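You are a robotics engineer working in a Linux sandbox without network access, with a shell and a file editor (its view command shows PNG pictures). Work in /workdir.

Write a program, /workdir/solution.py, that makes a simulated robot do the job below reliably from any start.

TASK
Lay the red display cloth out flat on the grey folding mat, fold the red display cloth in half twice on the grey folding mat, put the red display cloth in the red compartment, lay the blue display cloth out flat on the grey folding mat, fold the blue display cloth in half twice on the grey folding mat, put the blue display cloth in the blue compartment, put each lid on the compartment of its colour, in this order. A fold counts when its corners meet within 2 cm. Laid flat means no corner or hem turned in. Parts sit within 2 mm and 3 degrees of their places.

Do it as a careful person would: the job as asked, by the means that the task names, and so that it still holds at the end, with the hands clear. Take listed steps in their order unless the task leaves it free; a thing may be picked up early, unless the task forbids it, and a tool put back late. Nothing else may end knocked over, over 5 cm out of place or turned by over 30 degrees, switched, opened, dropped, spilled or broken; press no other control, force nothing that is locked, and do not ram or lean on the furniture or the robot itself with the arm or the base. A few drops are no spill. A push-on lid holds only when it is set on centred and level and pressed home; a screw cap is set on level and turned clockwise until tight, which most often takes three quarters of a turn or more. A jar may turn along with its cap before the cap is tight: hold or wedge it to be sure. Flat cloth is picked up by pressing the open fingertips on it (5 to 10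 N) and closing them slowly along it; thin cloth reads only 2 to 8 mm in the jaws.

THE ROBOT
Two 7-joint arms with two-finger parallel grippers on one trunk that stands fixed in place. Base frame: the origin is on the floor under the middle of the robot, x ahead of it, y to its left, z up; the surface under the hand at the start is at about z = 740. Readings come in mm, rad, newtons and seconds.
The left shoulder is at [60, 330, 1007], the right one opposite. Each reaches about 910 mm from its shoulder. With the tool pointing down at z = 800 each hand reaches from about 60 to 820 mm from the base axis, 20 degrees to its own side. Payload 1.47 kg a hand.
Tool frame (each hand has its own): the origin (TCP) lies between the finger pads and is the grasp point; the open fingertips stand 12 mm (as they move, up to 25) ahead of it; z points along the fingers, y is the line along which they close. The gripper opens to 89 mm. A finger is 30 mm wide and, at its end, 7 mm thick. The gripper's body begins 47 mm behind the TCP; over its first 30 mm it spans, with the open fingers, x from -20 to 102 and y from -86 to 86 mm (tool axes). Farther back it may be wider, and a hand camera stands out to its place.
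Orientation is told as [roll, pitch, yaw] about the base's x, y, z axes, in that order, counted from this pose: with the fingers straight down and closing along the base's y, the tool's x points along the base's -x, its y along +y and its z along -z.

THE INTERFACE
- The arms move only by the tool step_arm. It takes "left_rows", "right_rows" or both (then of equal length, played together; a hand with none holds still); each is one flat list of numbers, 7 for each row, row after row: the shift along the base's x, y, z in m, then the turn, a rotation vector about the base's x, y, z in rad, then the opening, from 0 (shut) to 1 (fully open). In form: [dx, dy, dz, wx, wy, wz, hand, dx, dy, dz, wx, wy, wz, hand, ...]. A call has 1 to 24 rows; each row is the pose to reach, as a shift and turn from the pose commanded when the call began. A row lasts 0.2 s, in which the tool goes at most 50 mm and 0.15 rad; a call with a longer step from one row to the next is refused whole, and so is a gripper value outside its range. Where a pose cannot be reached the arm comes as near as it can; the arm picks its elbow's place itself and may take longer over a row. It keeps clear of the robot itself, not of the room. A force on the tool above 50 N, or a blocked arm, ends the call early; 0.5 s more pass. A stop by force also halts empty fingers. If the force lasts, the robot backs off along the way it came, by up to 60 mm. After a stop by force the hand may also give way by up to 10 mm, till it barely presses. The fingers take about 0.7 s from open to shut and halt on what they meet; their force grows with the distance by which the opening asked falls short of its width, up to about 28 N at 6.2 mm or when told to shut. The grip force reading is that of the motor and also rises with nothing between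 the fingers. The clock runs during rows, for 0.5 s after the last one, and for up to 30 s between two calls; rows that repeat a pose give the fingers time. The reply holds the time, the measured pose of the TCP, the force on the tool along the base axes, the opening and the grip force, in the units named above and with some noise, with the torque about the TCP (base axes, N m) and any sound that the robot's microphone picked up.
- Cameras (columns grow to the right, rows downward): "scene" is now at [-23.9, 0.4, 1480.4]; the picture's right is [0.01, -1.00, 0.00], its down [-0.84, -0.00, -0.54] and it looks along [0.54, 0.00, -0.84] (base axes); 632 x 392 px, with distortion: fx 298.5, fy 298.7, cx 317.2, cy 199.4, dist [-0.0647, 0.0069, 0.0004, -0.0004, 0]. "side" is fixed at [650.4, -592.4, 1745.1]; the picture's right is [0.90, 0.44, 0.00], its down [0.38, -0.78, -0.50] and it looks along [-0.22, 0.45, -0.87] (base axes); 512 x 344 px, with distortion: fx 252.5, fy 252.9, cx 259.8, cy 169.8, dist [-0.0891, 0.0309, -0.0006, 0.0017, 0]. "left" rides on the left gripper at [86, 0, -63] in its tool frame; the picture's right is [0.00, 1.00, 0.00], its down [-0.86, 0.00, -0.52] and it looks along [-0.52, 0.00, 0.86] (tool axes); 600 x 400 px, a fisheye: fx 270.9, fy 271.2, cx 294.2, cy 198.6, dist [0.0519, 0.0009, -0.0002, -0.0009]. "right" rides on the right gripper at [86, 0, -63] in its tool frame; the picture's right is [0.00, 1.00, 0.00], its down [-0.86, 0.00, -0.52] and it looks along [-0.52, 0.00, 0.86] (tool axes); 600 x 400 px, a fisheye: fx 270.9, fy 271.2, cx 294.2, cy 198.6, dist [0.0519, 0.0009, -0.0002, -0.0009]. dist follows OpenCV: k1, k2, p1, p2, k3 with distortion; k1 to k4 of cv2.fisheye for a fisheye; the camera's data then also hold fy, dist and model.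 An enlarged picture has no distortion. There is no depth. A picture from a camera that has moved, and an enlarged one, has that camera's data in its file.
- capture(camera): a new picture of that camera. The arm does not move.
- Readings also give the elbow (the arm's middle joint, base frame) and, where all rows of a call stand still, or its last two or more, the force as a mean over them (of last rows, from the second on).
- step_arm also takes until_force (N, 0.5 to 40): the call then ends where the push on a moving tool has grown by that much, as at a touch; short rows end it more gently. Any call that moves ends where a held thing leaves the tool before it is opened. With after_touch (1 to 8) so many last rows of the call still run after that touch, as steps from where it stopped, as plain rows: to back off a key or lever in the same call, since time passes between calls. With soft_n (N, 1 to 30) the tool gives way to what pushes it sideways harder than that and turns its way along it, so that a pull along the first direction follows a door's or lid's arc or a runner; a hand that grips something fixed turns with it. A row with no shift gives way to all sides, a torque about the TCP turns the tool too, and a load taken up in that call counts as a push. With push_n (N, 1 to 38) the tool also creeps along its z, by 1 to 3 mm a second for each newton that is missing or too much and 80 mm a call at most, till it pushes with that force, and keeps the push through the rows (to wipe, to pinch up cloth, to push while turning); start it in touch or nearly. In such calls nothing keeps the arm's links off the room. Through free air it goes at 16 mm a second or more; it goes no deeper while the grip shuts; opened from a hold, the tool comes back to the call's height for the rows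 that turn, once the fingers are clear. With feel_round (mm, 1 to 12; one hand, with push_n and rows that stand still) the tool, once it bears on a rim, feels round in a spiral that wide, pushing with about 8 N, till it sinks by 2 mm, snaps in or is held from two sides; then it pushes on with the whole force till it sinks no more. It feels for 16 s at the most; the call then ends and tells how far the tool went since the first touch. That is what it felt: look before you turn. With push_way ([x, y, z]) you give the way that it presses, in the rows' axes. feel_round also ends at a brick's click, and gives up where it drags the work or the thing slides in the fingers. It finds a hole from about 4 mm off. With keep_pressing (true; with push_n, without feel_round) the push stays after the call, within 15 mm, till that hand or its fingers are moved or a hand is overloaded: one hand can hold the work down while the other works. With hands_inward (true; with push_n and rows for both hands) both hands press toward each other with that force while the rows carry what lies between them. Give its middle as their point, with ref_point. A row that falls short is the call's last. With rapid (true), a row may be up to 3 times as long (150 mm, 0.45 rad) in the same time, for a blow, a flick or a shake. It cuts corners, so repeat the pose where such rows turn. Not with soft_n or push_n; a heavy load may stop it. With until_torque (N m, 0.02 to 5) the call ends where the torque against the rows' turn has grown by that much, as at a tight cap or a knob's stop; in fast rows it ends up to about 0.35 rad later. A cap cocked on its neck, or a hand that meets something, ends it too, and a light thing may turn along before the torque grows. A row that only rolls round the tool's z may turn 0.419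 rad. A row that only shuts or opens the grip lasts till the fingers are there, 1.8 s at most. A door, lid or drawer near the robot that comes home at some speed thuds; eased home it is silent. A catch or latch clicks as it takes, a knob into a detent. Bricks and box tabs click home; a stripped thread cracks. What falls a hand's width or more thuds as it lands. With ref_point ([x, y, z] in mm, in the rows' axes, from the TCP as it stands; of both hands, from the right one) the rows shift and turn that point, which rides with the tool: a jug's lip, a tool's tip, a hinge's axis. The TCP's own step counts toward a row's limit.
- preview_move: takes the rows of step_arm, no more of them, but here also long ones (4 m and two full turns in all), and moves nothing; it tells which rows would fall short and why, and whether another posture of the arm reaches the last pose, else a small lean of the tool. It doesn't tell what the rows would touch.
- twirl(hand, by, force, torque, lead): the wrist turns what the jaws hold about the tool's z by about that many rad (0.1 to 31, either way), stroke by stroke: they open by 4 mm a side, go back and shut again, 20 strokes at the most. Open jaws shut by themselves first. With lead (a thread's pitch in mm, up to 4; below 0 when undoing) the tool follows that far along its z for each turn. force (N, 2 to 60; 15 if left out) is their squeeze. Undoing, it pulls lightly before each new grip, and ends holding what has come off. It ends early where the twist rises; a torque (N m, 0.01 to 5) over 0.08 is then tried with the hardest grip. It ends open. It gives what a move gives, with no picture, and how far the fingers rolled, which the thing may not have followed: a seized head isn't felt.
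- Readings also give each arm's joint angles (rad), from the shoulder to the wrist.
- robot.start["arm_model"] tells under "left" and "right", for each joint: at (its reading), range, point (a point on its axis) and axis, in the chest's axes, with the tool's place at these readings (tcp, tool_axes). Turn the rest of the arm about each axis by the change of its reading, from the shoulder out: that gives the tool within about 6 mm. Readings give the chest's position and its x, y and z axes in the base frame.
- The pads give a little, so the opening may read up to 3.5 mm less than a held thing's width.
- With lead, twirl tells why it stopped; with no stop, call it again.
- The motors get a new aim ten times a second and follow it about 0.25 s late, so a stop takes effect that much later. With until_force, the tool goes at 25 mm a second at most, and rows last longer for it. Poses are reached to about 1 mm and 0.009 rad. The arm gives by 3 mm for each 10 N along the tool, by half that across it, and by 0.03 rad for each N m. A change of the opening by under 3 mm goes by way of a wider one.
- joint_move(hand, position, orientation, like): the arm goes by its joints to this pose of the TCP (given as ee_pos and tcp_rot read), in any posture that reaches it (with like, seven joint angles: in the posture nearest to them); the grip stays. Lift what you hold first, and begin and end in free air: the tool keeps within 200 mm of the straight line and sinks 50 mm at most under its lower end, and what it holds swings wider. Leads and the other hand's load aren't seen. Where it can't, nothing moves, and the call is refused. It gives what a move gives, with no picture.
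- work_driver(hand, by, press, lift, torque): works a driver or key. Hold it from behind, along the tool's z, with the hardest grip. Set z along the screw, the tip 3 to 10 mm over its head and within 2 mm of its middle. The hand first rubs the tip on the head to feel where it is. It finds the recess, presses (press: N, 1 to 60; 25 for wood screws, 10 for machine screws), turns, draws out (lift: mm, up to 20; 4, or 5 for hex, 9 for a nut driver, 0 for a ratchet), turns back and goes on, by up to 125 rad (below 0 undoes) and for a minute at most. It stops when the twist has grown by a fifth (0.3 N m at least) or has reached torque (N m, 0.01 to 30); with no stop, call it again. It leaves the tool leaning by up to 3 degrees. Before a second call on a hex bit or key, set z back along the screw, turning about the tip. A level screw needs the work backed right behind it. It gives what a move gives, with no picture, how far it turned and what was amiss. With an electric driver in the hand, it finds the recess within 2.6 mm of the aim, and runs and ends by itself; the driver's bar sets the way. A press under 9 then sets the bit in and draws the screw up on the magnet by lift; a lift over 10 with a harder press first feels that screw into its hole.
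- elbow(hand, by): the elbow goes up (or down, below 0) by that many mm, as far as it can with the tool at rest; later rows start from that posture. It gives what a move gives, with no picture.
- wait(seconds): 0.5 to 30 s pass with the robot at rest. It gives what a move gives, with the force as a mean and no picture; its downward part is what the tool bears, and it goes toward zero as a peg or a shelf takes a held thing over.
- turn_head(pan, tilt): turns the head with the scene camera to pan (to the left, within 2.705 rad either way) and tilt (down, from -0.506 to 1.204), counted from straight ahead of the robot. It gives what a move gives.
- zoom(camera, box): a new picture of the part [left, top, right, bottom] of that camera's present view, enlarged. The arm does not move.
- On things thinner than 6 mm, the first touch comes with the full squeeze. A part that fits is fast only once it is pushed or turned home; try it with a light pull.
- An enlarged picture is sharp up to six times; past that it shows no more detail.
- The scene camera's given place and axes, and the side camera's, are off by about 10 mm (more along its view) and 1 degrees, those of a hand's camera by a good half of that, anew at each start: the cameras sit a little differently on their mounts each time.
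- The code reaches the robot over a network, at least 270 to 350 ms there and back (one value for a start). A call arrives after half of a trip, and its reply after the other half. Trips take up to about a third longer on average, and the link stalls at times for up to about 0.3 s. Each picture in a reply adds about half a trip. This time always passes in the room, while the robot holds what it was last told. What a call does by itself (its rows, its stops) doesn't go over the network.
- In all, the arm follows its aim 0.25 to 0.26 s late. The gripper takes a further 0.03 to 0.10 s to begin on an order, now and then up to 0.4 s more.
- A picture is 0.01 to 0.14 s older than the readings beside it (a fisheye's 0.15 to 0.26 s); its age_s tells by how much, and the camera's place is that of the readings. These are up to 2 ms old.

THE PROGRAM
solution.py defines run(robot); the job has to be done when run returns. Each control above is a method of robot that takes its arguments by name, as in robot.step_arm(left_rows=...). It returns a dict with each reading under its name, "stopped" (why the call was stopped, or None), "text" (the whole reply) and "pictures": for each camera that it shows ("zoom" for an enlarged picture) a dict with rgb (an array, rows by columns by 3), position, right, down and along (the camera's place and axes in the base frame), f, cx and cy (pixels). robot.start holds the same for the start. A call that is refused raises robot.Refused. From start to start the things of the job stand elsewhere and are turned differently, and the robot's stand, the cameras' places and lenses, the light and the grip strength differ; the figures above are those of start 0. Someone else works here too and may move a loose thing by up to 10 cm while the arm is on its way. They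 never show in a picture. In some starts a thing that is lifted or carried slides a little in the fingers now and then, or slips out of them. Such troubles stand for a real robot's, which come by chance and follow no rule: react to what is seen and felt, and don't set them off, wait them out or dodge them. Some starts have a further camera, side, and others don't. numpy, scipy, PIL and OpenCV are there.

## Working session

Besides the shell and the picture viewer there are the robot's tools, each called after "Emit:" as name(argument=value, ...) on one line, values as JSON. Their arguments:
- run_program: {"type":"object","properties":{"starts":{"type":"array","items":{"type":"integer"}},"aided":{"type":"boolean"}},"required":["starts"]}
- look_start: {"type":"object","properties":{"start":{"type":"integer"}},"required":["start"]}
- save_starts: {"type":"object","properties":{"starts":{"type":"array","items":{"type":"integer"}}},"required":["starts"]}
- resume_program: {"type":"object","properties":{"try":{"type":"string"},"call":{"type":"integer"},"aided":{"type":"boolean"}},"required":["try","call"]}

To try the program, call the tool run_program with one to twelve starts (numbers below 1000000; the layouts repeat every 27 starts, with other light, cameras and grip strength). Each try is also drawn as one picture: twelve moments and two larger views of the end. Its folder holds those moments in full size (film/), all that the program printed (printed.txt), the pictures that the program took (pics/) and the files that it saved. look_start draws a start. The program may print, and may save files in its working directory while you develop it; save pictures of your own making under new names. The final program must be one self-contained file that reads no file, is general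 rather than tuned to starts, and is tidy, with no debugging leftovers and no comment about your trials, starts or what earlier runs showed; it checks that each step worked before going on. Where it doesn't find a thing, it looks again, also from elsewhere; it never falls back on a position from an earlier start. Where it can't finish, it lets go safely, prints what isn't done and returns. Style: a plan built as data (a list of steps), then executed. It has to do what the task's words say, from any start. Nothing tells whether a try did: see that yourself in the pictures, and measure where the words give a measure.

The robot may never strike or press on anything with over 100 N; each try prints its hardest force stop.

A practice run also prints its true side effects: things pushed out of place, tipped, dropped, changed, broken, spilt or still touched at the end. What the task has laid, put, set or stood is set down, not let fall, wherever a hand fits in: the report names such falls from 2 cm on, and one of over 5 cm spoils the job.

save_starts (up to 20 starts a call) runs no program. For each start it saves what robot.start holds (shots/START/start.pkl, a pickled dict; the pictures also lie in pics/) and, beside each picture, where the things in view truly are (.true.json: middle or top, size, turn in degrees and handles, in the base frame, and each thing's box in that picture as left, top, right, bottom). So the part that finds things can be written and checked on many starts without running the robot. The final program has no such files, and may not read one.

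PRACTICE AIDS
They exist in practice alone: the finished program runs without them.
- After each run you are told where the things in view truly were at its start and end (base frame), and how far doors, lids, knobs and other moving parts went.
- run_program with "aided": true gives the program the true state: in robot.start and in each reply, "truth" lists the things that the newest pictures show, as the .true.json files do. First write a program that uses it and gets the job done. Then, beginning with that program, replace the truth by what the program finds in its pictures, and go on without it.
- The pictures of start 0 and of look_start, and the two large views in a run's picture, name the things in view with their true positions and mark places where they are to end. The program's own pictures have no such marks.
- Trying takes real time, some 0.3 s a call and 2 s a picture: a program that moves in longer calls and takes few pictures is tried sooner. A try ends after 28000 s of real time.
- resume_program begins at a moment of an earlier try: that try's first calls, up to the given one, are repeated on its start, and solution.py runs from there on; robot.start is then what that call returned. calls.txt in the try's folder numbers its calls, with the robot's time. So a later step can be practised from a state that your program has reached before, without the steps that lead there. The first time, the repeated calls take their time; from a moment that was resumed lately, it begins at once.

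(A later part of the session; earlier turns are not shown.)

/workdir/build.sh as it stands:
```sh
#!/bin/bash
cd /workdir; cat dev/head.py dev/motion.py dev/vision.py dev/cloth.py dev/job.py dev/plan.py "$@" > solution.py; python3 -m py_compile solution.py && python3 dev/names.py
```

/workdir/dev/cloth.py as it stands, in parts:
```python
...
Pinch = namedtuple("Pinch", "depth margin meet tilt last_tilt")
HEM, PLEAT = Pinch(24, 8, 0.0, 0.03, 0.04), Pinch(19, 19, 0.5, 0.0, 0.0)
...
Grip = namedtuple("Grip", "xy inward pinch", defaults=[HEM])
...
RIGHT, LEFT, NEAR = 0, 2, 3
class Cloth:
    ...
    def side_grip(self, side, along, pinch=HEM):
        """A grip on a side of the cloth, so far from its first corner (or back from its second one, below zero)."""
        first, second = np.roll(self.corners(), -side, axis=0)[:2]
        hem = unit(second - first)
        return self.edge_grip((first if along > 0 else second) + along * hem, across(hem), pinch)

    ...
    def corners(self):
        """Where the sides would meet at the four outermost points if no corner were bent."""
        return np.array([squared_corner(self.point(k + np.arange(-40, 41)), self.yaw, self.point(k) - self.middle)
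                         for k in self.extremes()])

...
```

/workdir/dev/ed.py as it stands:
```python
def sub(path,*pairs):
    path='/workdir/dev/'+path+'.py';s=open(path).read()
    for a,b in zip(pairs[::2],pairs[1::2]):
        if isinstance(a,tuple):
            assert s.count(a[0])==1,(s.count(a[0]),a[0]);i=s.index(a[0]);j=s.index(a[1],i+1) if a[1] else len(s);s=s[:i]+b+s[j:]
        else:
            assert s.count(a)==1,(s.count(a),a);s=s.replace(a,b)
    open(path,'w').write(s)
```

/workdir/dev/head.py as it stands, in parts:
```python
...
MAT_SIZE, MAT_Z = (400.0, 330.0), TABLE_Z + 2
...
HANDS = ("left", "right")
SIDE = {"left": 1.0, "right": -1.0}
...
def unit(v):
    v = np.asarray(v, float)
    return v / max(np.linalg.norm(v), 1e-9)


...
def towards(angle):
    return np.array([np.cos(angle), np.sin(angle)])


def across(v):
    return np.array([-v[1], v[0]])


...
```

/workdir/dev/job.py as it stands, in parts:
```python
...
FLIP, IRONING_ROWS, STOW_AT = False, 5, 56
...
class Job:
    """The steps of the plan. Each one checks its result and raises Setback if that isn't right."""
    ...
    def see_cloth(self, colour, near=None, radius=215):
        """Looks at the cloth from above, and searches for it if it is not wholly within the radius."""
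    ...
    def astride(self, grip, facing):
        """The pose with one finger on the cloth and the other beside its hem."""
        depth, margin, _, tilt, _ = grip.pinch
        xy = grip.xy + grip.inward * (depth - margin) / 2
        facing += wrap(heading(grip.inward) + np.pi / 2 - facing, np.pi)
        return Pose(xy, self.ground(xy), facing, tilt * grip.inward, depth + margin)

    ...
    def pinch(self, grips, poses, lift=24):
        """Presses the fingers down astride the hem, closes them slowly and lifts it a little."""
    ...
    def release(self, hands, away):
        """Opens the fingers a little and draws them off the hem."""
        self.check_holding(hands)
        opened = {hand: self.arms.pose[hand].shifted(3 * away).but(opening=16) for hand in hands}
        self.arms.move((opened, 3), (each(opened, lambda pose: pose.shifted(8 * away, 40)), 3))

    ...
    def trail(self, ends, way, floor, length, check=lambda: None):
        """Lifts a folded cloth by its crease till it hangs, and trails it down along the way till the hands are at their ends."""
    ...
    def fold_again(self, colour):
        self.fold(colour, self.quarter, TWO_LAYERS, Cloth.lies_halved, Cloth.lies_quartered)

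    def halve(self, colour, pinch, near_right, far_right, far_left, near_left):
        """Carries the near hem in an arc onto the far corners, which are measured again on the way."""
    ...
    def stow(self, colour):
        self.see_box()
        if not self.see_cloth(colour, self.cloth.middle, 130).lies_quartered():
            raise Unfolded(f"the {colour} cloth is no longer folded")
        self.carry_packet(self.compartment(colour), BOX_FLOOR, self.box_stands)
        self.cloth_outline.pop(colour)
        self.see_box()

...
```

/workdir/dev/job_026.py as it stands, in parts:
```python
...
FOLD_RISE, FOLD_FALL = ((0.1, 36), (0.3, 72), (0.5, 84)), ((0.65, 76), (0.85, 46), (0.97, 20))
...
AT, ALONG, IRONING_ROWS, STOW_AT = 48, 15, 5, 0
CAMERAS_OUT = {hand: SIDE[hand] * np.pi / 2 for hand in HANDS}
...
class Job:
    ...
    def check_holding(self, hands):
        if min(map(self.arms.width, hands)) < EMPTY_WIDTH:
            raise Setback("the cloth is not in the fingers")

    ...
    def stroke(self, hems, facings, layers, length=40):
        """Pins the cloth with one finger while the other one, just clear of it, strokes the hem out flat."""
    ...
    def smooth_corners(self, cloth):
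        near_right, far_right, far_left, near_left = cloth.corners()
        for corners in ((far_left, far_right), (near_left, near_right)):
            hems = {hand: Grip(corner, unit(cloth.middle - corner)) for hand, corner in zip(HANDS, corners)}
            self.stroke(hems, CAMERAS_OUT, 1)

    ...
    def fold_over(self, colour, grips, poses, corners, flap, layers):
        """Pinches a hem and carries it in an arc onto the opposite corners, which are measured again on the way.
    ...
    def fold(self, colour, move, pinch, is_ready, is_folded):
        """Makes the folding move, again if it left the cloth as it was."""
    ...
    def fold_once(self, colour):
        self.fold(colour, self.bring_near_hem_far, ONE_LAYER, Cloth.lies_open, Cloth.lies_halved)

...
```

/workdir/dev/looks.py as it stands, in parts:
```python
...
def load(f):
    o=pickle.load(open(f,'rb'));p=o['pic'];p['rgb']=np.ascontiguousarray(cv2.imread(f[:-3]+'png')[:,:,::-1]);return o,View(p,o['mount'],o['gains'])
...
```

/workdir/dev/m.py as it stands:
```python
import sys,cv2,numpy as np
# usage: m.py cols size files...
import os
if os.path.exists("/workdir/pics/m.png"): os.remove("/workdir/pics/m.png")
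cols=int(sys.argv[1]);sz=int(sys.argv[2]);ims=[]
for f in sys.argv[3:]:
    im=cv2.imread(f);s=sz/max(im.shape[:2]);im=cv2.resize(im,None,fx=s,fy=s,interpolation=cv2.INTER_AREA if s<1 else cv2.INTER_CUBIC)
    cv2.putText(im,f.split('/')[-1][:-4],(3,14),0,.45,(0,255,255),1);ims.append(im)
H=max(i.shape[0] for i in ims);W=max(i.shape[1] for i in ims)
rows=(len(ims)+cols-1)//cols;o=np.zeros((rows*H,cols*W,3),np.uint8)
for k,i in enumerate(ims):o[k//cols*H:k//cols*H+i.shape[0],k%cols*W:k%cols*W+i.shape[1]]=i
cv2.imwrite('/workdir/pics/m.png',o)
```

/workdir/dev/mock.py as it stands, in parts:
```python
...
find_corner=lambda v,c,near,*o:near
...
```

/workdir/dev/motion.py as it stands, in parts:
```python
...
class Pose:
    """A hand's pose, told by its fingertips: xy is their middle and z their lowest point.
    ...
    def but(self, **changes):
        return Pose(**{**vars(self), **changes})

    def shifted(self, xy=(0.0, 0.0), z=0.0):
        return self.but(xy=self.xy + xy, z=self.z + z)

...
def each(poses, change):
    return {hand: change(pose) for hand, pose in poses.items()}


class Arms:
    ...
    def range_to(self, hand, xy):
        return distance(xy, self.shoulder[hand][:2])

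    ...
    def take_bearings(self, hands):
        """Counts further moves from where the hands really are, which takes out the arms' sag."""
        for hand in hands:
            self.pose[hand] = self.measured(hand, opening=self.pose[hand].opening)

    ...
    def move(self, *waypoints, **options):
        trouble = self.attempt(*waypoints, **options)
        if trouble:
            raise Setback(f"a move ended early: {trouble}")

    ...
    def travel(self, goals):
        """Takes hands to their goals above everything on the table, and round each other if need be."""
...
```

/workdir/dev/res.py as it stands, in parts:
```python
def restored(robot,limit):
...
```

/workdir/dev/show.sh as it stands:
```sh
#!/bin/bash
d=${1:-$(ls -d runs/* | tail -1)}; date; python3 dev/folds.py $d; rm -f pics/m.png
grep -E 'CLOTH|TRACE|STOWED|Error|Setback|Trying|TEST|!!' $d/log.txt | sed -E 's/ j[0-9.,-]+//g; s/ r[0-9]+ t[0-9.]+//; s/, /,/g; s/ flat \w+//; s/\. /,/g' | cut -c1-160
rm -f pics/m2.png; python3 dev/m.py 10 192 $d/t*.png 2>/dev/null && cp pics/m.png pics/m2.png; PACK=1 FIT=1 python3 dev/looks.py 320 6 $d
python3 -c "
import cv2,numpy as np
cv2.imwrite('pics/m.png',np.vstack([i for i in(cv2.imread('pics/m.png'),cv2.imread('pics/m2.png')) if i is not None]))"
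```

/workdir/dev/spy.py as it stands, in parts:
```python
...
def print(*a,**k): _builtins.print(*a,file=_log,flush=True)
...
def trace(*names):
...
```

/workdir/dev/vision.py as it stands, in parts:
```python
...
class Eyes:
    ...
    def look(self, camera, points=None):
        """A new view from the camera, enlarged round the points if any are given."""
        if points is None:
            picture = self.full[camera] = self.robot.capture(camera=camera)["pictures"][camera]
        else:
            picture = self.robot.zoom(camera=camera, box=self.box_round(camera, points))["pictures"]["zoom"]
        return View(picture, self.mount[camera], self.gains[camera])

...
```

View /workdir/pics/m.png

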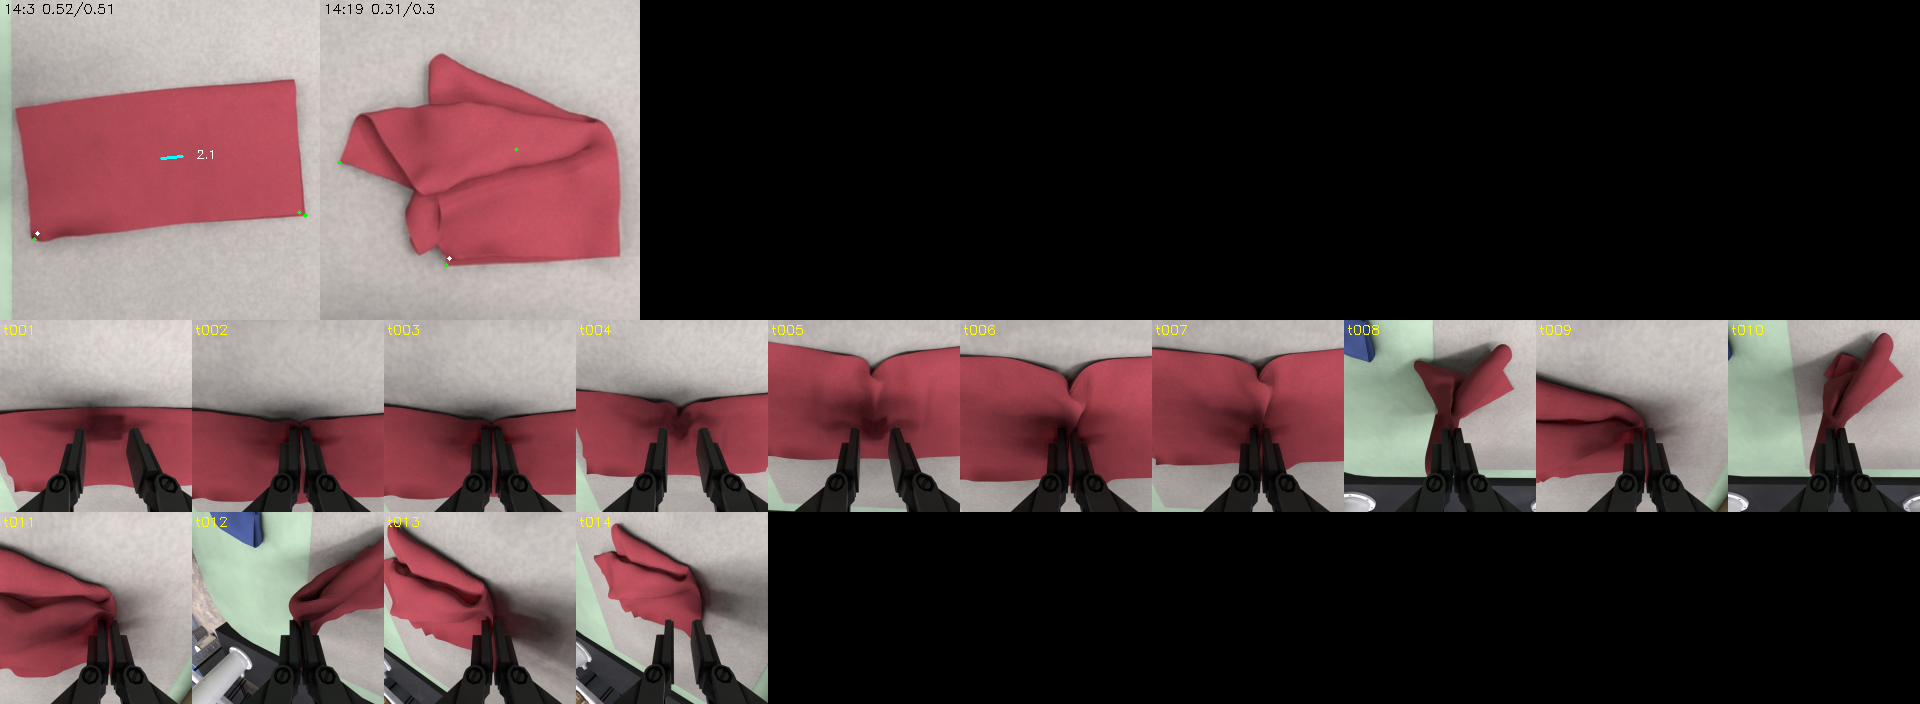

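```bash
cd /workdir; cat > dev/exp8.py <<'E'
trace('quarter','carry_packet');FLIP=True
def quarter(self, colour, pinch, near_right, far_right, far_left, near_left):
    arms=self.arms;hand='right'
    far, near = (near_left + near_right) / 2, (far_left + far_right) / 2
    crease = unit(far - near)
    grip = Grip(near + 16 * crease, across(crease), Pinch(34,34,.5,0,0))
    self.pinch({hand: grip}, {hand: self.astride(grip, 0)})
    phi=0.6;way=towards(-np.pi/2+phi);end=self.work.at((50,-50))
    def at(b,z,lean=0,rock=0): return {hand:Pose(end-b*way,MAT_Z+z,phi,-lean*way+rock*towards(phi))}
    for name,lean,rock,path,speed in (('rock',0,.4,[(230,150),(115,115),(30,45),(0,10)],200),):
        print('TEST',name)
        arms.move({hand:arms.pose[hand].but(z=MAT_Z+155,lean=rock*towards(0))},at(*path[0],lean,rock),speed=150)
        arms.move(*[at(*p,lean,rock) for p in path[1:]],speed=speed)
    self.release([hand],way)
Job.quarter=quarter
def run(robot):
    r,j=restored(robot,700)
    try:
        j.see_cloth('red',j.work.xy);j.fold_again('red');j.stow('red');print('STOWED',r.truth['red display cloth'])
    except BaseException: print(_tb.format_exc())
E
./build.sh dev/spy.py dev/res.py dev/exp8.py
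```

```text
(no output)
```

Emit:
resume_program(try="018_start14", call=82, aided=true)

```text
start 14: the program ran to its end; ended at 302 s after 40 calls; force stops 0; side effects: none; picture: runs/033_start14/film.png
truly, at the start (base frame, mm): red display cloth middle [364.0, 158.0, 758.0], its own corners [[410.0, 174.0, 743.0], [441.0, 124.0, 753.0], [321.0, 41.0, 744.0], [348.0, 232.0, 761.0]], 27% lying open; grey folding mat top [440.0, -114.0, 742.0], turned -90.0 degrees; red compartment top [337.0, -397.0, 746.0], turned -90.0 degrees; blue display cloth middle [606.0, 197.0, 759.0], its own corners [[587.0, 214.0, 742.0], [613.0, 260.0, 742.0], [709.0, 243.0, 743.0], [636.0, 126.0, 741.0]], 22% lying open; blue compartment top [513.0, -397.0, 746.0], turned -90.0 degrees; red box lid middle [589.0, -642.0, 756.0], turned -169.0 degrees; blue box lid middle [351.0, -633.0, 756.0], turned -167.0 degrees; cloth box middle [425.0, -397.0, 762.0], turned -90.0 degrees
truly, at the end (base frame, mm): red display cloth middle [327.0, -383.0, 751.0], its own corners [[262.0, -331.0, 751.0], [263.0, -316.0, 759.0], [262.0, -328.0, 749.0], [271.0, -341.0, 764.0]], 26% lying open; grey folding mat top [440.0, -114.0, 742.0], turned -90.0 degrees; red compartment top [337.0, -397.0, 746.0], turned -90.0 degrees; blue display cloth middle [606.0, 197.0, 759.0], its own corners [[587.0, 214.0, 742.0], [613.0, 260.0, 742.0], [709.0, 243.0, 743.0], [636.0, 126.0, 741.0]], 22% lying open; blue compartment top [513.0, -397.0, 746.0], turned -90.0 degrees; red box lid middle [589.0, -642.0, 756.0], turned -169.0 degrees; blue box lid middle [351.0, -633.0, 756.0], turned -167.0 degrees; cloth box middle [425.0, -397.0, 762.0], turned -90.0 degrees
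```

```bash
cd /workdir; dev/show.sh
```

```text
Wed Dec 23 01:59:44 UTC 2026
14 3:H16,6 12:Q36/33 16:Q36/33 S27/26 top770
   CLOTH red spread 0.52 sides [128,263,128,258.] cut [1,2,3,4.] TRUE 0.51 757.0 [[364,30,743],[386,-224,743],[389,-219,745],[370,27,757]]
   TRACE1 quar r485,-82,19 w68.4 | 364,30,1 386,-224,1 389,-219,3 370,27,15
   TRACE2 quar r491,-85,1 w6.0 | 385,18,1 406,-207,1 408,-201,3 392,15,14
   TRACE3 quar r485,-86,18 w3.7 | 386,19,1 412,-205,1 414,-200,3 393,15,14
TEST rock
   TRACE4 quar r395,30,149 w3.7 | 348,27,15 362,7,14 364,2,22 336,42,24
   TRACE5 quar r526,-160,9 w3.7 | 407,-86,1 402,-105,1 408,-119,1 413,-86,14
   TRACE6 quar r531,-169,49 w15.9 | 413,-91,1 407,-110,1 412,-124,1 420,-92,15
   CLOTH red spread 0.25 sides [131,126,137,126.] cut [14, 3, 5,10.] TRUE 0.24 770.0 [[413,-91,743],[407,-110,743],[412,-124,743],[420,-92,757]]
   CLOTH red spread 0.25 sides [132,124,137,124.] cut [15, 5, 4,10.] TRUE 0.24 770.0 [[413,-91,743],[407,-110,743],[412,-124,743],[420,-92,757]]
   TRACE7 carr r489,-195,20 w38.3 | 413,-91,1 407,-110,1 412,-124,1 420,-93,15
   TRACE8 carr r490,-180,2 w8.4 | 415,-91,1 409,-110,1 414,-122,2 424,-93,17
   TRACE9 carr r484,-172,16 w8.4 | 417,-79,1 409,-96,1 412,-109,2 424,-81,15
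   TRACE10 carr r328,-246,42 w8.4 | 319,-142,4 326,-135,1 319,-147,1 323,-148,18
   TRACE11 carr r326,-432,11 w8.4 | 262,-331,9 263,-316,18 262,-328,8 271,-341,22
   TRACE12 carr r327,-436,52 w15.3 | 262,-331,9 263,-316,17 262,-328,7 271,-341,22
STOWED {'name': 'red display cloth','centre': [327.0,-383.0,751.0],'corners': [[263.0,-316.0,759.0],[277.0,-452.0,751.0],[396.0,-440.0,758.0],[389.0,-316.0,751.
```

View /workdir/pics/m.png

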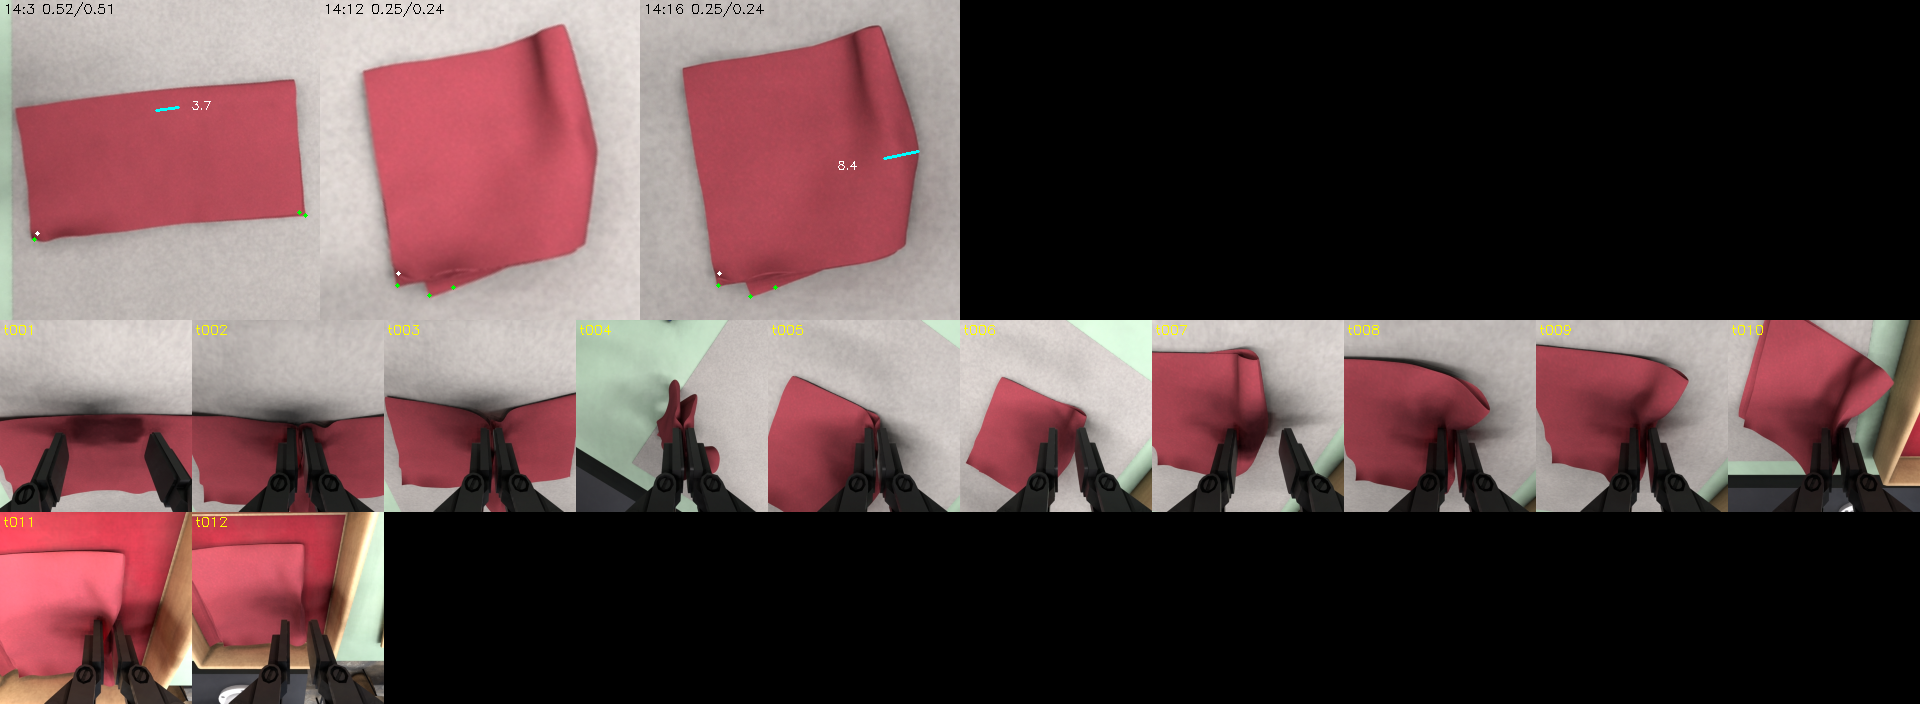

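```bash
cd /workdir; cat dev/exp9.py | head -14; python3 dev/layers.py Q runs/025* runs/026*; PACK=1 FIT=1 python3 dev/looks.py 240 8 $(cat pics/selQ.txt | tr ' ' '\n' | grep 026_ | head -16)
```

```text
DEEP=Pinch(40,8,.85,.03,.05)
V1={'h15':(HEM,15),'h34':(HEM,34),'d20':(DEEP,20),'d36':(DEEP,36)}
V2={'m8':Pinch(40,8,.8,.035,.08),'m10':Pinch(40,8,1.,.035,.08)}
V3={'D8':(Pinch(52,6,.8,.06,.08),0),'S34':(Pinch(43,7,.9,.07,.1),34),'D10':(Pinch(55,6,1.,.06,.08),0),'S52':(Pinch(43,7,.9,.07,.1),52)}
def run(robot):
    r=Spy(robot,1500);k=[r.id,r.id//4,r.id+r.id//4]
    def pick(i,V):
        k[i]+=1;v=list(V)[k[i]%len(V)];_looks[-1]['variant']=v;print('   VARIANT',v);return V[v]
    def once(j,c):
        global ONE_LAYER,ALONG
        ONE_LAYER,ALONG=pick(0,V1);j.fold_once(c)
    def again(j,c):
        global TWO_LAYERS
        TWO_LAYERS=pick(1,V2);j.fold_again(c)
m10 40:125 w6.2 18/17 z1|17,-1,7|5,-7,11|7,-1,13
m10 41:115 w3.5 32/27 z6|7,4,1|-19,-2,18|3,10,18
m10 43:159 w3.5 18/15 z1|-2,0,6|-8,-7,16|0,6,15
m8 36:109 w4.8 25/23 z4|-3,-2,7|-14,-7,13|-2,13,22
m8 37:174 w3.7 26/26 z5|5,10,9|-5,-14,6|0,1,18
m8 38:117 w3.9 26/21 z2|18,5,7|14,-15,7|13,6,23
m8 44:130 w6.4 27/27 z1|15,6,9|8,-8,13|-11,-1,10
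m8 46:123 w4.4 22/12 z2|-2,-3,2|1,-12,2|-4,-4,22
m8 47:105 w4.8 21/21 z3|-2,-5,3|-3,-16,16|4,4,19
```

View /workdir/pics/m.png

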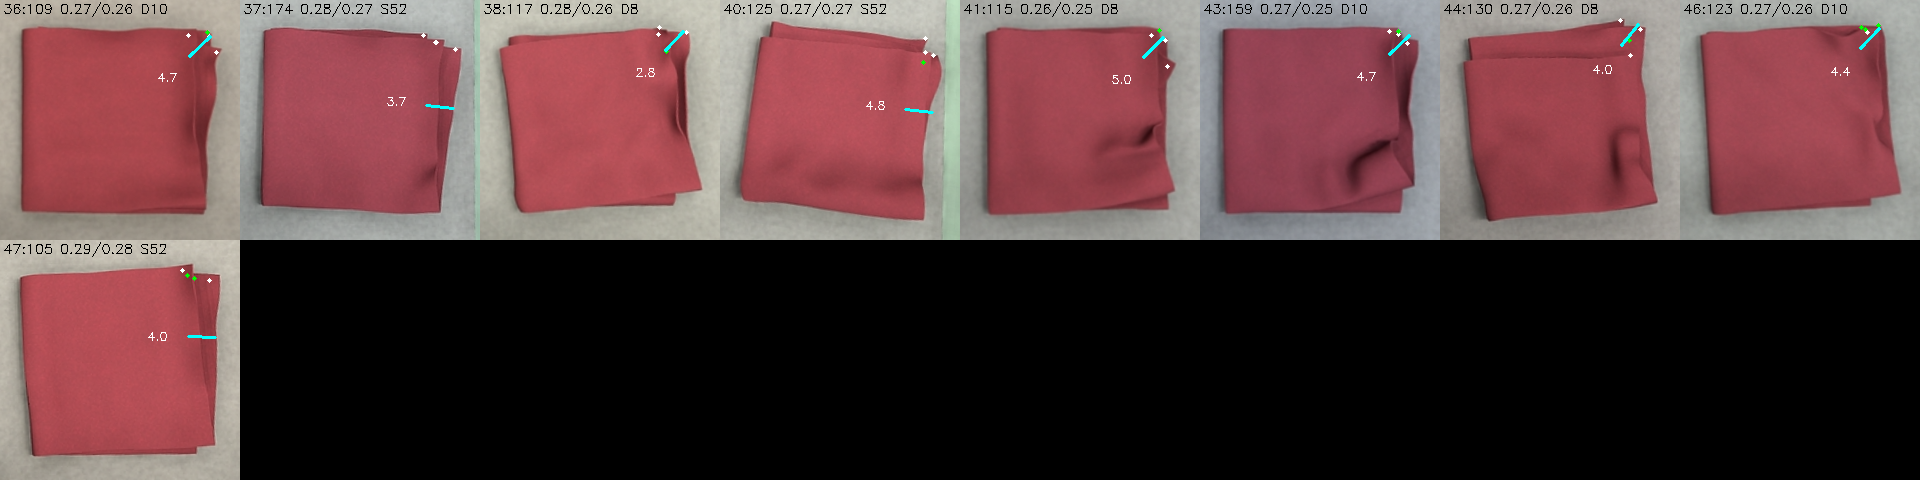

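```bash
cd /workdir/dev; python3 - <<'E'
from ed import sub
sub('job',('    def trail(self','    def fold(self'),'''    def fold_over(self, colour, grips, poses, corners, flap, layers):
        """Pinches a hem and carries it in an arc onto the opposite corners, which are measured again on the way.

        corners tells by hand which one it holds and which one it aims at. flap is the length of hem in the fingers.
        """
        arms = self.arms
        self.pinch(grips, poses)
        held = {hand: arms.pose[hand].but(lean=(0, 0)) for hand in poses}
        way = unit(sum(grip.inward for grip in grips.values()))
        beside = {hand: across(way) * ((grips[hand].xy - own) @ across(way)) - flap * way for hand, (own, _) in corners.items()}
        goals = {hand: aim + beside[hand] for hand, (_, aim) in corners.items()}

        def arc(stations):
            return [{hand: pose.but(xy=pose.xy + t * (goals[hand] - pose.xy), z=MAT_Z + z, lean=-way * LEAN * (layers > 2) * max(0, 2 * t - 1))
                     for hand, pose in held.items()} for t, z in stations]

        arms.move(*arc(FOLD_RISE), speed=150)
        self.check_holding(poses)
        for hand, (_, aim) in corners.items():
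            goals[hand] = find_corner(self.eyes.look(hand), colour, aim - 20 * way, self.cloth.yaw, aim - self.cloth.middle) + beside[hand]
        arms.move(*arc(FOLD_FALL), speed=150)
        arms.take_bearings(poses)
        arms.move(*arc([(1.0, 7 + 1.7 * layers)]), least_rows=2)
        self.release(poses, way)
        self.stroke({hand: Grip(goal + flap * way, -way) for hand, goal in goals.items()}, each(held, lambda pose: pose.facing),
                    layers, flap + 17)

''',('    def halve(self','    # Putting away'),'''    def halve(self, colour, pinch, near_right, far_right, far_left, near_left):
        grips = {hand: self.cloth.side_grip(NEAR, SIDE[hand] * 15, pinch) for hand in HANDS}
        poses = {hand: self.astride(grip, CAMERAS_OUT[hand]) for hand, grip in grips.items()}
        self.fold_over(colour, grips, poses, {"left": (near_left, far_left), "right": (near_right, far_right)}, pinch.depth - 3, 2)

    def quarter(self, colour, pinch, near_right, far_right, far_left, near_left):
        hand = min(HANDS, key=lambda hand: self.arms.range_to(hand, self.cloth.middle))
        grip = self.cloth.side_grip(RIGHT, -AT, pinch)
        self.fold_over(colour, {hand: grip}, {hand: self.astride(grip, 0)}, {hand: (far_right, far_left)}, pinch.depth, 4)

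''','FLIP, IRONING_ROWS, STOW_AT = False, 5, 56','AT, LEAN, IRONING_ROWS, STOW_AT = 50, 0, 5, 56')
sub('cloth','FOUR_LAYERS = HEM, PLEAT','FOUR_LAYERS = HEM, Pinch(40, 8, 1.0, 0.035, 0.08)')
E
cd ..; grep -n "^AT" dev/job_026.py; cat > dev/exp8.py <<'E'
trace('quarter','jog','carry_packet');LEAN=.55
def jog(j):
    arms=j.arms;hand='left';c=j.cloth;O=c.corners()[2]
    for side,along in((LEFT,18),(1,-18)):
        g=c.side_grip(side,along);p=j.astride(g,arms.pose[hand].facing*0-.3).but(xy=g.xy-g.inward*20,lean=(0,0),opening=0,z=MAT_Z-.5)
        arms.travel({hand:p.shifted(z=30)});arms.take_bearings([hand]);print('TEST jog')
        arms.move({hand:p},{hand:p.shifted(g.inward*30)},speed=40)
        arms.move({hand:p.shifted(g.inward*10,2)},{hand:p.shifted(z=40)},speed=80)
    j.see_cloth('red',c.middle,130);O=j.cloth.corners()[2];print('TEST stroke')
    j.stroke({hand:Grip(O,unit(j.cloth.middle-O))},{hand:-.5},4)
def run(robot):
    r,j=restored(robot,700)
    try:
        j.smooth_corners(j.see_cloth('red',j.work.xy));j.see_cloth('red',j.work.xy);j.fold_once('red');j.fold_again('red');jog(j);j.stow('red');print('STOWED',r.truth['red display cloth'])
    except BaseException: print(_tb.format_exc())
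E
python3 dev/mock.py; ./build.sh dev/spy.py dev/res.py dev/exp8.py
```

```text
9:AT, ALONG, IRONING_ROWS, STOW_AT = 48, 15, 5, 0
[600. -36.](440, 86) ok 662
[ 605. -169.](490, -64) ok 722
[469. -36.](640, 86) ok 664
[719. -86.](640, 36) ok 655
[ 669. -169.](590, -64) ok 723
[ 600. -219.](440, -114) ok 725
[ 619. -119.](540, -14) ok 721
```

Emit:
resume_program(try="010_start4", call=141, aided=true)

```text
start 4: the program ran to its end; ended at 551 s after 91 calls; force stops 0; side effects: none; picture: runs/034_start4/film.png
truly, at the start (base frame, mm): red display cloth middle [428.0, 343.0, 761.0], its own corners [[455.0, 323.0, 741.0], [434.0, 263.0, 758.0], [375.0, 241.0, 744.0], [394.0, 419.0, 742.0]], 24% lying open; grey folding mat top [490.0, 86.0, 742.0], turned -90.0 degrees; red compartment top [387.0, -197.0, 746.0], turned -90.0 degrees; blue display cloth middle [621.0, 428.0, 761.0], its own corners [[603.0, 453.0, 742.0], [625.0, 504.0, 753.0], [720.0, 486.0, 741.0], [545.0, 415.0, 741.0]], 22% lying open; blue compartment top [563.0, -197.0, 746.0], turned -90.0 degrees; red box lid middle [598.0, -419.0, 756.0], turned 156.0 degrees; blue box lid middle [378.0, -419.0, 756.0], turned -90.0 degrees; cloth box middle [475.0, -197.0, 762.0], turned -90.0 degrees
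truly, at the end (base frame, mm): red display cloth middle [386.0, -195.0, 751.0], its own corners [[439.0, -127.0, 753.0], [441.0, -129.0, 752.0], [451.0, -141.0, 758.0], [431.0, -131.0, 766.0]], 26% lying open; grey folding mat top [490.0, 86.0, 742.0], turned -90.0 degrees; red compartment top [387.0, -197.0, 746.0], turned -90.0 degrees; blue display cloth middle [621.0, 428.0, 761.0], its own corners [[603.0, 453.0, 742.0], [625.0, 504.0, 753.0], [720.0, 486.0, 741.0], [545.0, 415.0, 741.0]], 22% lying open; blue compartment top [563.0, -197.0, 746.0], turned -90.0 degrees; red box lid middle [598.0, -419.0, 756.0], turned 156.0 degrees; blue box lid middle [378.0, -419.0, 756.0], turned -90.0 degrees; cloth box middle [475.0, -197.0, 762.0], turned -90.0 degrees
```

```bash
cd /workdir; dev/show.sh
```

```text
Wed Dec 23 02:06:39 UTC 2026
4 3:F0.98 11:F0.98 25:H3,6 38:Q19/15 46:Q17/12 53:Q17/14 S24/22 top766
   CLOTH red spread 1.03 sides [253,259,257,256.] cut [10, 3, 9, 1.] TRUE 0.98 754.0 [[340,195,750],[588,199,754],[606,-40,743],[367,-45,753]]
   CLOTH red spread 1.03 sides [254,258,256,258.] cut [4,3,3,1.] TRUE 0.98 756.0 [[342,199,748],[596,208,752],[611,-40,743],[363,-51,756]]
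   CLOTH red spread 0.52 sides [127,258,129,263.] cut [3,3,2,3.] TRUE 0.5 753.0 [[574,207,749],[577,207,748],[591,-45,743],[586,-44,747]]
   TRACE1 quar l538,-34,19 w47.8 | 574,207,7 577,207,6 591,-45,1 586,-44,5
   TRACE2 quar l543,-14,0 w4.6 | 575,204,7 577,204,6 570,-29,11 575,-15,19
   TRACE3 quar l539,-4,17 w4.6 | 575,204,7 577,204,6 558,-29,12 571,-2,36
   TRACE4 quar l536,78,83 w4.6 | 575,205,8 577,204,7 556,55,77 568,85,100
   TRACE5 quar l532,160,18 w4.6 | 574,208,7 577,204,6 551,141,36 564,172,37
   TRACE6 quar l529,165,12 w4.6 | 574,208,7 577,204,6 548,146,32 562,177,31
   TRACE7 quar l528,176,53 w16.6 | 574,208,6 577,205,6 561,202,18 565,203,19
   TRACE8 quar l531,139,35 w4.5 | 574,208,6 577,205,6 561,202,18 565,203,19
   TRACE9 quar l530,167,5 w57.2 | 575,208,6 578,204,6 568,210,17 564,215,12
   TRACE10 quar l529,167,38 w57.4 | 574,209,5 578,206,4 569,211,16 565,213,16
   CLOTH red spread 0.27 sides [132,133,128,135.] cut [2,2,9,7.] TRUE 0.26 767.0 [[574,209,747],[578,206,746],[569,211,758],[565,213,758]]
   TRACE11 jog l558,238,30 w0.0 | 574,209,5 578,206,4 569,211,16 565,213,16
TEST jog
   TRACE12 jog l560,208,0 w0.0 | 574,202,6 577,201,6 571,194,18 566,194,19
   TRACE13 jog l559,239,40 w0.0 | 575,205,6 578,202,5 570,203,16 567,205,18
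   TRACE14 jog l597,204,29 w0.0 | 575,205,6 578,202,5 570,203,16 567,205,18
TEST jog
   TRACE15 jog l569,201,0 w0.0 | 561,204,6 562,201,5 555,204,18 553,205,19
   TRACE16 jog l599,203,40 w0.0 | 563,205,5 566,201,5 558,204,16 555,205,18
   TRACE17 jog | 563,205,5 566,201,5 558,204,16 555,205,18
   CLOTH red spread 0.27 sides [132,133,127,134.] cut [2,2,9,7.] TRUE 0.26 768.0 [[563,205,747],[566,201,747],[558,204,758],[555,205,760]]
TEST stroke
   TRACE18 jog l536,172,35 w4.8 | 563,205,5 566,201,5 558,204,16 555,205,18
   TRACE19 jog l546,186,3 w40.1 | 563,205,1 566,203,0 561,208,1 556,215,0
   TRACE20 jog l546,187,38 w39.5 | 563,205,5 566,202,4 560,208,14 555,211,14
   CLOTH red spread 0.27 sides [132,134,128,133.] cut [2,2,7,7.] TRUE 0.26 767.0 [[563,205,747],[566,202,746],[560,208,756],[555,211,756]]
   TRACE21 carr r505,81,20 w37.8 | 563,205,5 566,202,4 560,208,14 555,211,14
   TRACE22 carr r507,101,3 w4.1 | 559,209,5 563,207,4 557,213,14 551,216,13
   TRACE23 carr r502,105,17 w3.3 | 558,212,5 561,209,5 558,214,15 550,217,15
   TRACE24 carr r376,-49,43 w3.3 | 457,29,5 460,25,5 456,30,14 449,36,15
   TRACE25 carr r378,-234,14 w3.3 | 439,-127,10 441,-129,9 451,-140,16 431,-130,24
   TRACE26 carr r377,-239,53 w15.8 | 439,-127,11 441,-129,10 451,-141,16 431,-131,24
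STOWED {'name': 'red display cloth','centre': [386.0,-195.0,751.0],'corners': [[314.0,-140.0,747.0],[327.0,-265.0,754.0],[448.0,-256.0,761.0],[439.0,-127.0,753.
```

View /workdir/pics/m.png

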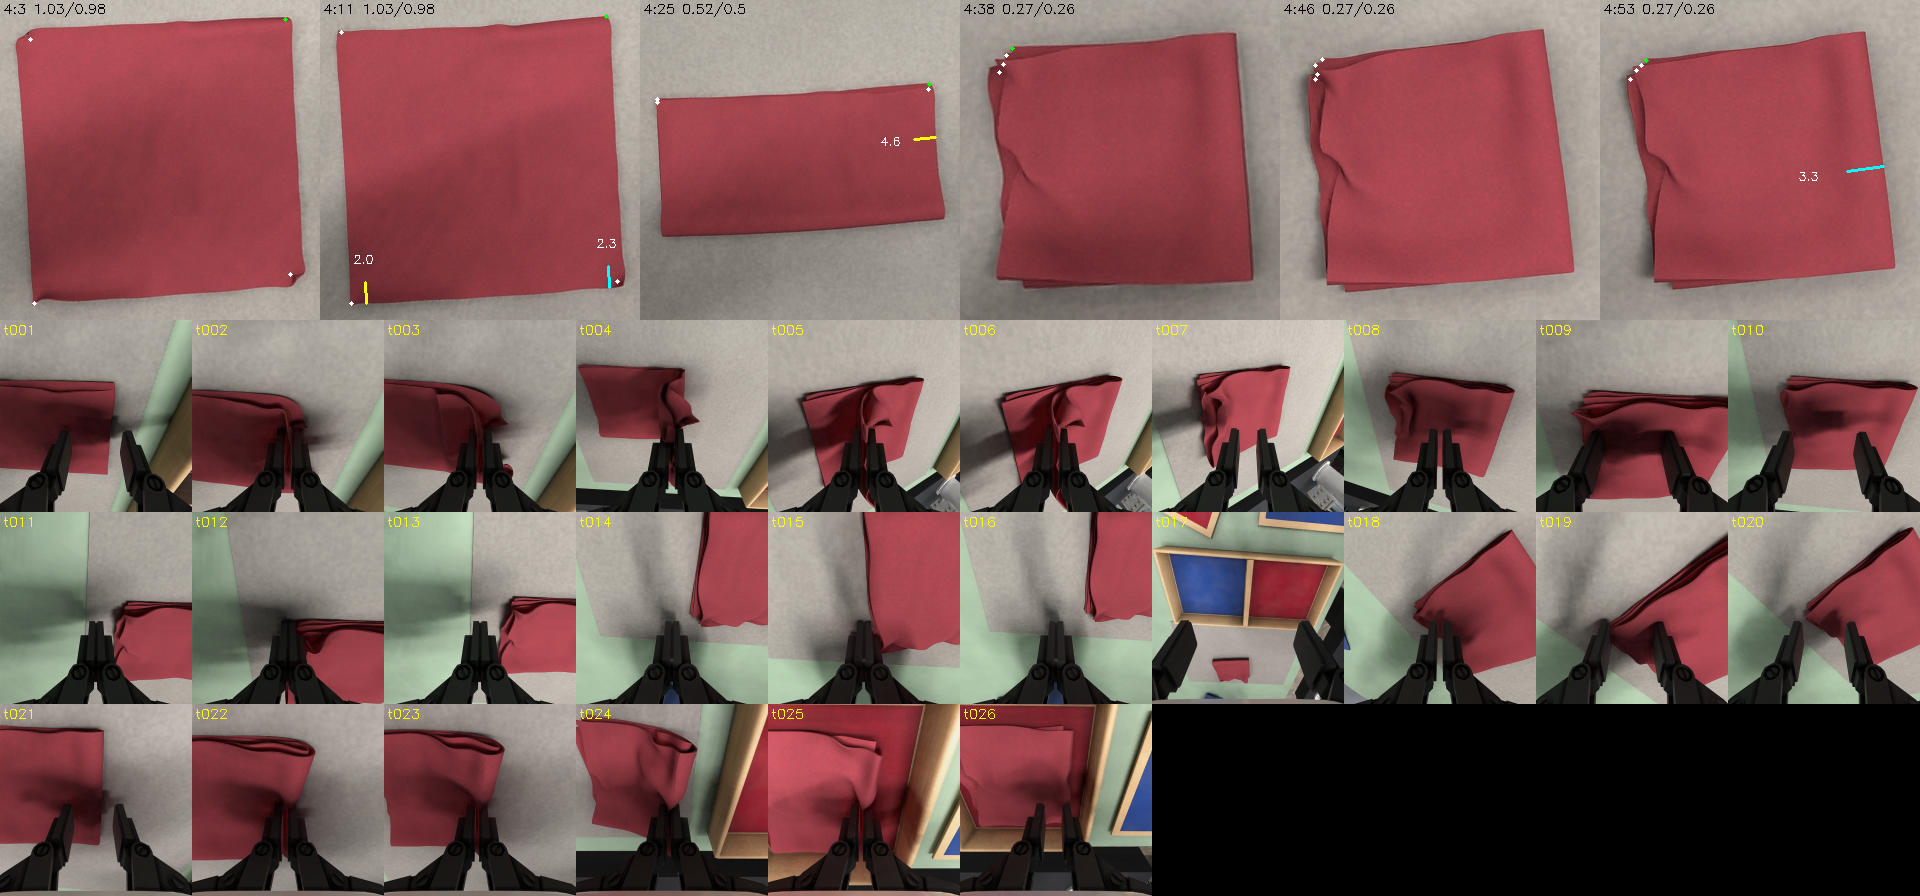

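```bash
cd /workdir; cat > dev/flat.py <<'E'
import pickle,sys,os,numpy as np
# one line per cloth: the spread before each round and how many hands were used (x: a miss)
sel=[];R=[]
for d in sys.argv[1:]:
    if not os.path.exists(d+'/looks.pkl'): continue
    L=pickle.load(open(d+'/looks.pkl','rb'));s=d.split('start')[-1]
    for c in('red','blue'):
        seq=[]
        for l in L:
            if l['colour']!=c: continue
            o=l['truth'].get('lies_open',0)
            if l.get('step','lay_flat')!='lay_flat' : continue
            if o>.97 and 'step' not in l: seq.append('FLAT');break
            if l.get('flat'): seq.append('FLAT');R.append(len(seq)-1);break
            if l['grips']: seq.append('%d%s%s'%(100*o,l.get('kind') or ' sp'[len(l['grips'])],'x'*(min(l.get('widths',{0:0}).values())<.6)))
        s+=' | '+' '.join(seq)
    print(s)
if R: print(len(R),'flat, mean rounds',np.mean(R))
E
python3 dev/flat.py runs/023* runs/024* runs/025* runs/026*; python3 dev/looks.py 160 12 runs/026_start{36:90,37:150,38:95,39,40:100,41:95,42:165,43:135,44:110,45:165}
```

```text
10 | 24s 51px 57px 63px 68px 72px 76px 80p | 
11 | 28s 51p 72px 77px 69s 44p 33s 42p 41p 94px 96px 95px 95px 95p 96px 95px 94px 95px 93px 94px 95s 38p 54p 97p 52s 27s | 24s 48p 36sx 37s 40p 36s 46p 56s 28s 34s 47p
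15 | 20s 39p 49s 50p 47p 83p 95p 95p 96p 95p 95p 96p 52s 27s | 22s 48p 46p 84p FLAT
17 | 37s 46p 49s 34p 42s 35p 41s 30p 42p 48s 32p 33s 36s 34p 41s 28p 42s 28s 30p 36s 28p 40s 28p 36s 41s 35p 41s 37p | 
20 | 27s 38p 50p 97p FLAT | 21s 43p 36s 43p 50p 96p 50s 27s
21 | 23s 44p 46p 94p 92p FLAT | 22s 36p 28s 31p 53p 96p 50s 26s
22 | 28s 42p 54s 44p 48s 44p 50s 35p 48s 40p 43p 50s 38s 36p 50s 36p 48s 31p 46s 30p 48s 40p 46s 30p 45s 33p 51s 33p 49s 37p 42s 34p | 
23 | 24s 41px 42s 45p 45p 89p FLAT | 18s 37p 38s 40p 37s 36p 33s 47p 44p 84p 96p 50s 26s
26 | 20s 60p 66p 96p FLAT | 19s 44px 47s 48p 52p 95p FLAT
27 | 24s 25s 46px 47s 31s 40s 49s 38p 33s 59p 97p FLAT | 22s 40sx 40s 33s 28s 47p 59s 57p 48s 43p 44p 75p 90p 95p FLAT
26 |  | 
14 | 51s | 
36 | 34s 60s 70p 96p 97p 53s 26s 27s 25s | 22s 35s 37p 49p 71p 97p 50s
37 | 24s 41p 55p 76s 56p 95px 95p 97p 96p FLAT | 
38 | 28s 55s 35p 51p 52p 96p 49s 26s 34s 35s 38p 46p 69s 32s 39p 48p 40s | 
39 | 28s 51s 35s 37p 57p 97p FLAT | 48s 32sx 32s
40 | 25s 41px 40s 46s 37p 55p 95p 50s 27s 25s 25s | 25s 44s 56p 59p 90p
41 | 27s 51p 57p 62p FLAT | 
42 | 20s 54s 37p 41s 46s 47s 65s 39s 26s 41p 56s 42sx 44sx 44s 46p 49p 31s 32s 36s | 
43 | 28s 55p 52p 40s 43s 33s 56p 64p 97p FLAT | 26s 47p 48p
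44 | 37s 48p 47s 37s 54p 94p FLAT | 
45 | 26s 56s 41p 43p 33s 27s 27s 44p 56s 45s 52p 45p 69p 68s 53p 49p 36s 51p | 
46 | 22s 42p 45p 75p 95p 97p 50s 26s 26s 30s 60s 56p 46p 38s 51s 53p 43p 38s 39s 40s | 
47 | 27s 43p 60px 62p FLAT | Traceback (most recent call last):
  File "/workdir/dev/looks.py", line 8, in <module>
    d,_,rng=d.partition(':');lo,hi=map(int,rng.split('-')) if rng else (0,9999)
                             ^^^^^
ValueError: not enough values to unpack (expected 2, got 1)
```

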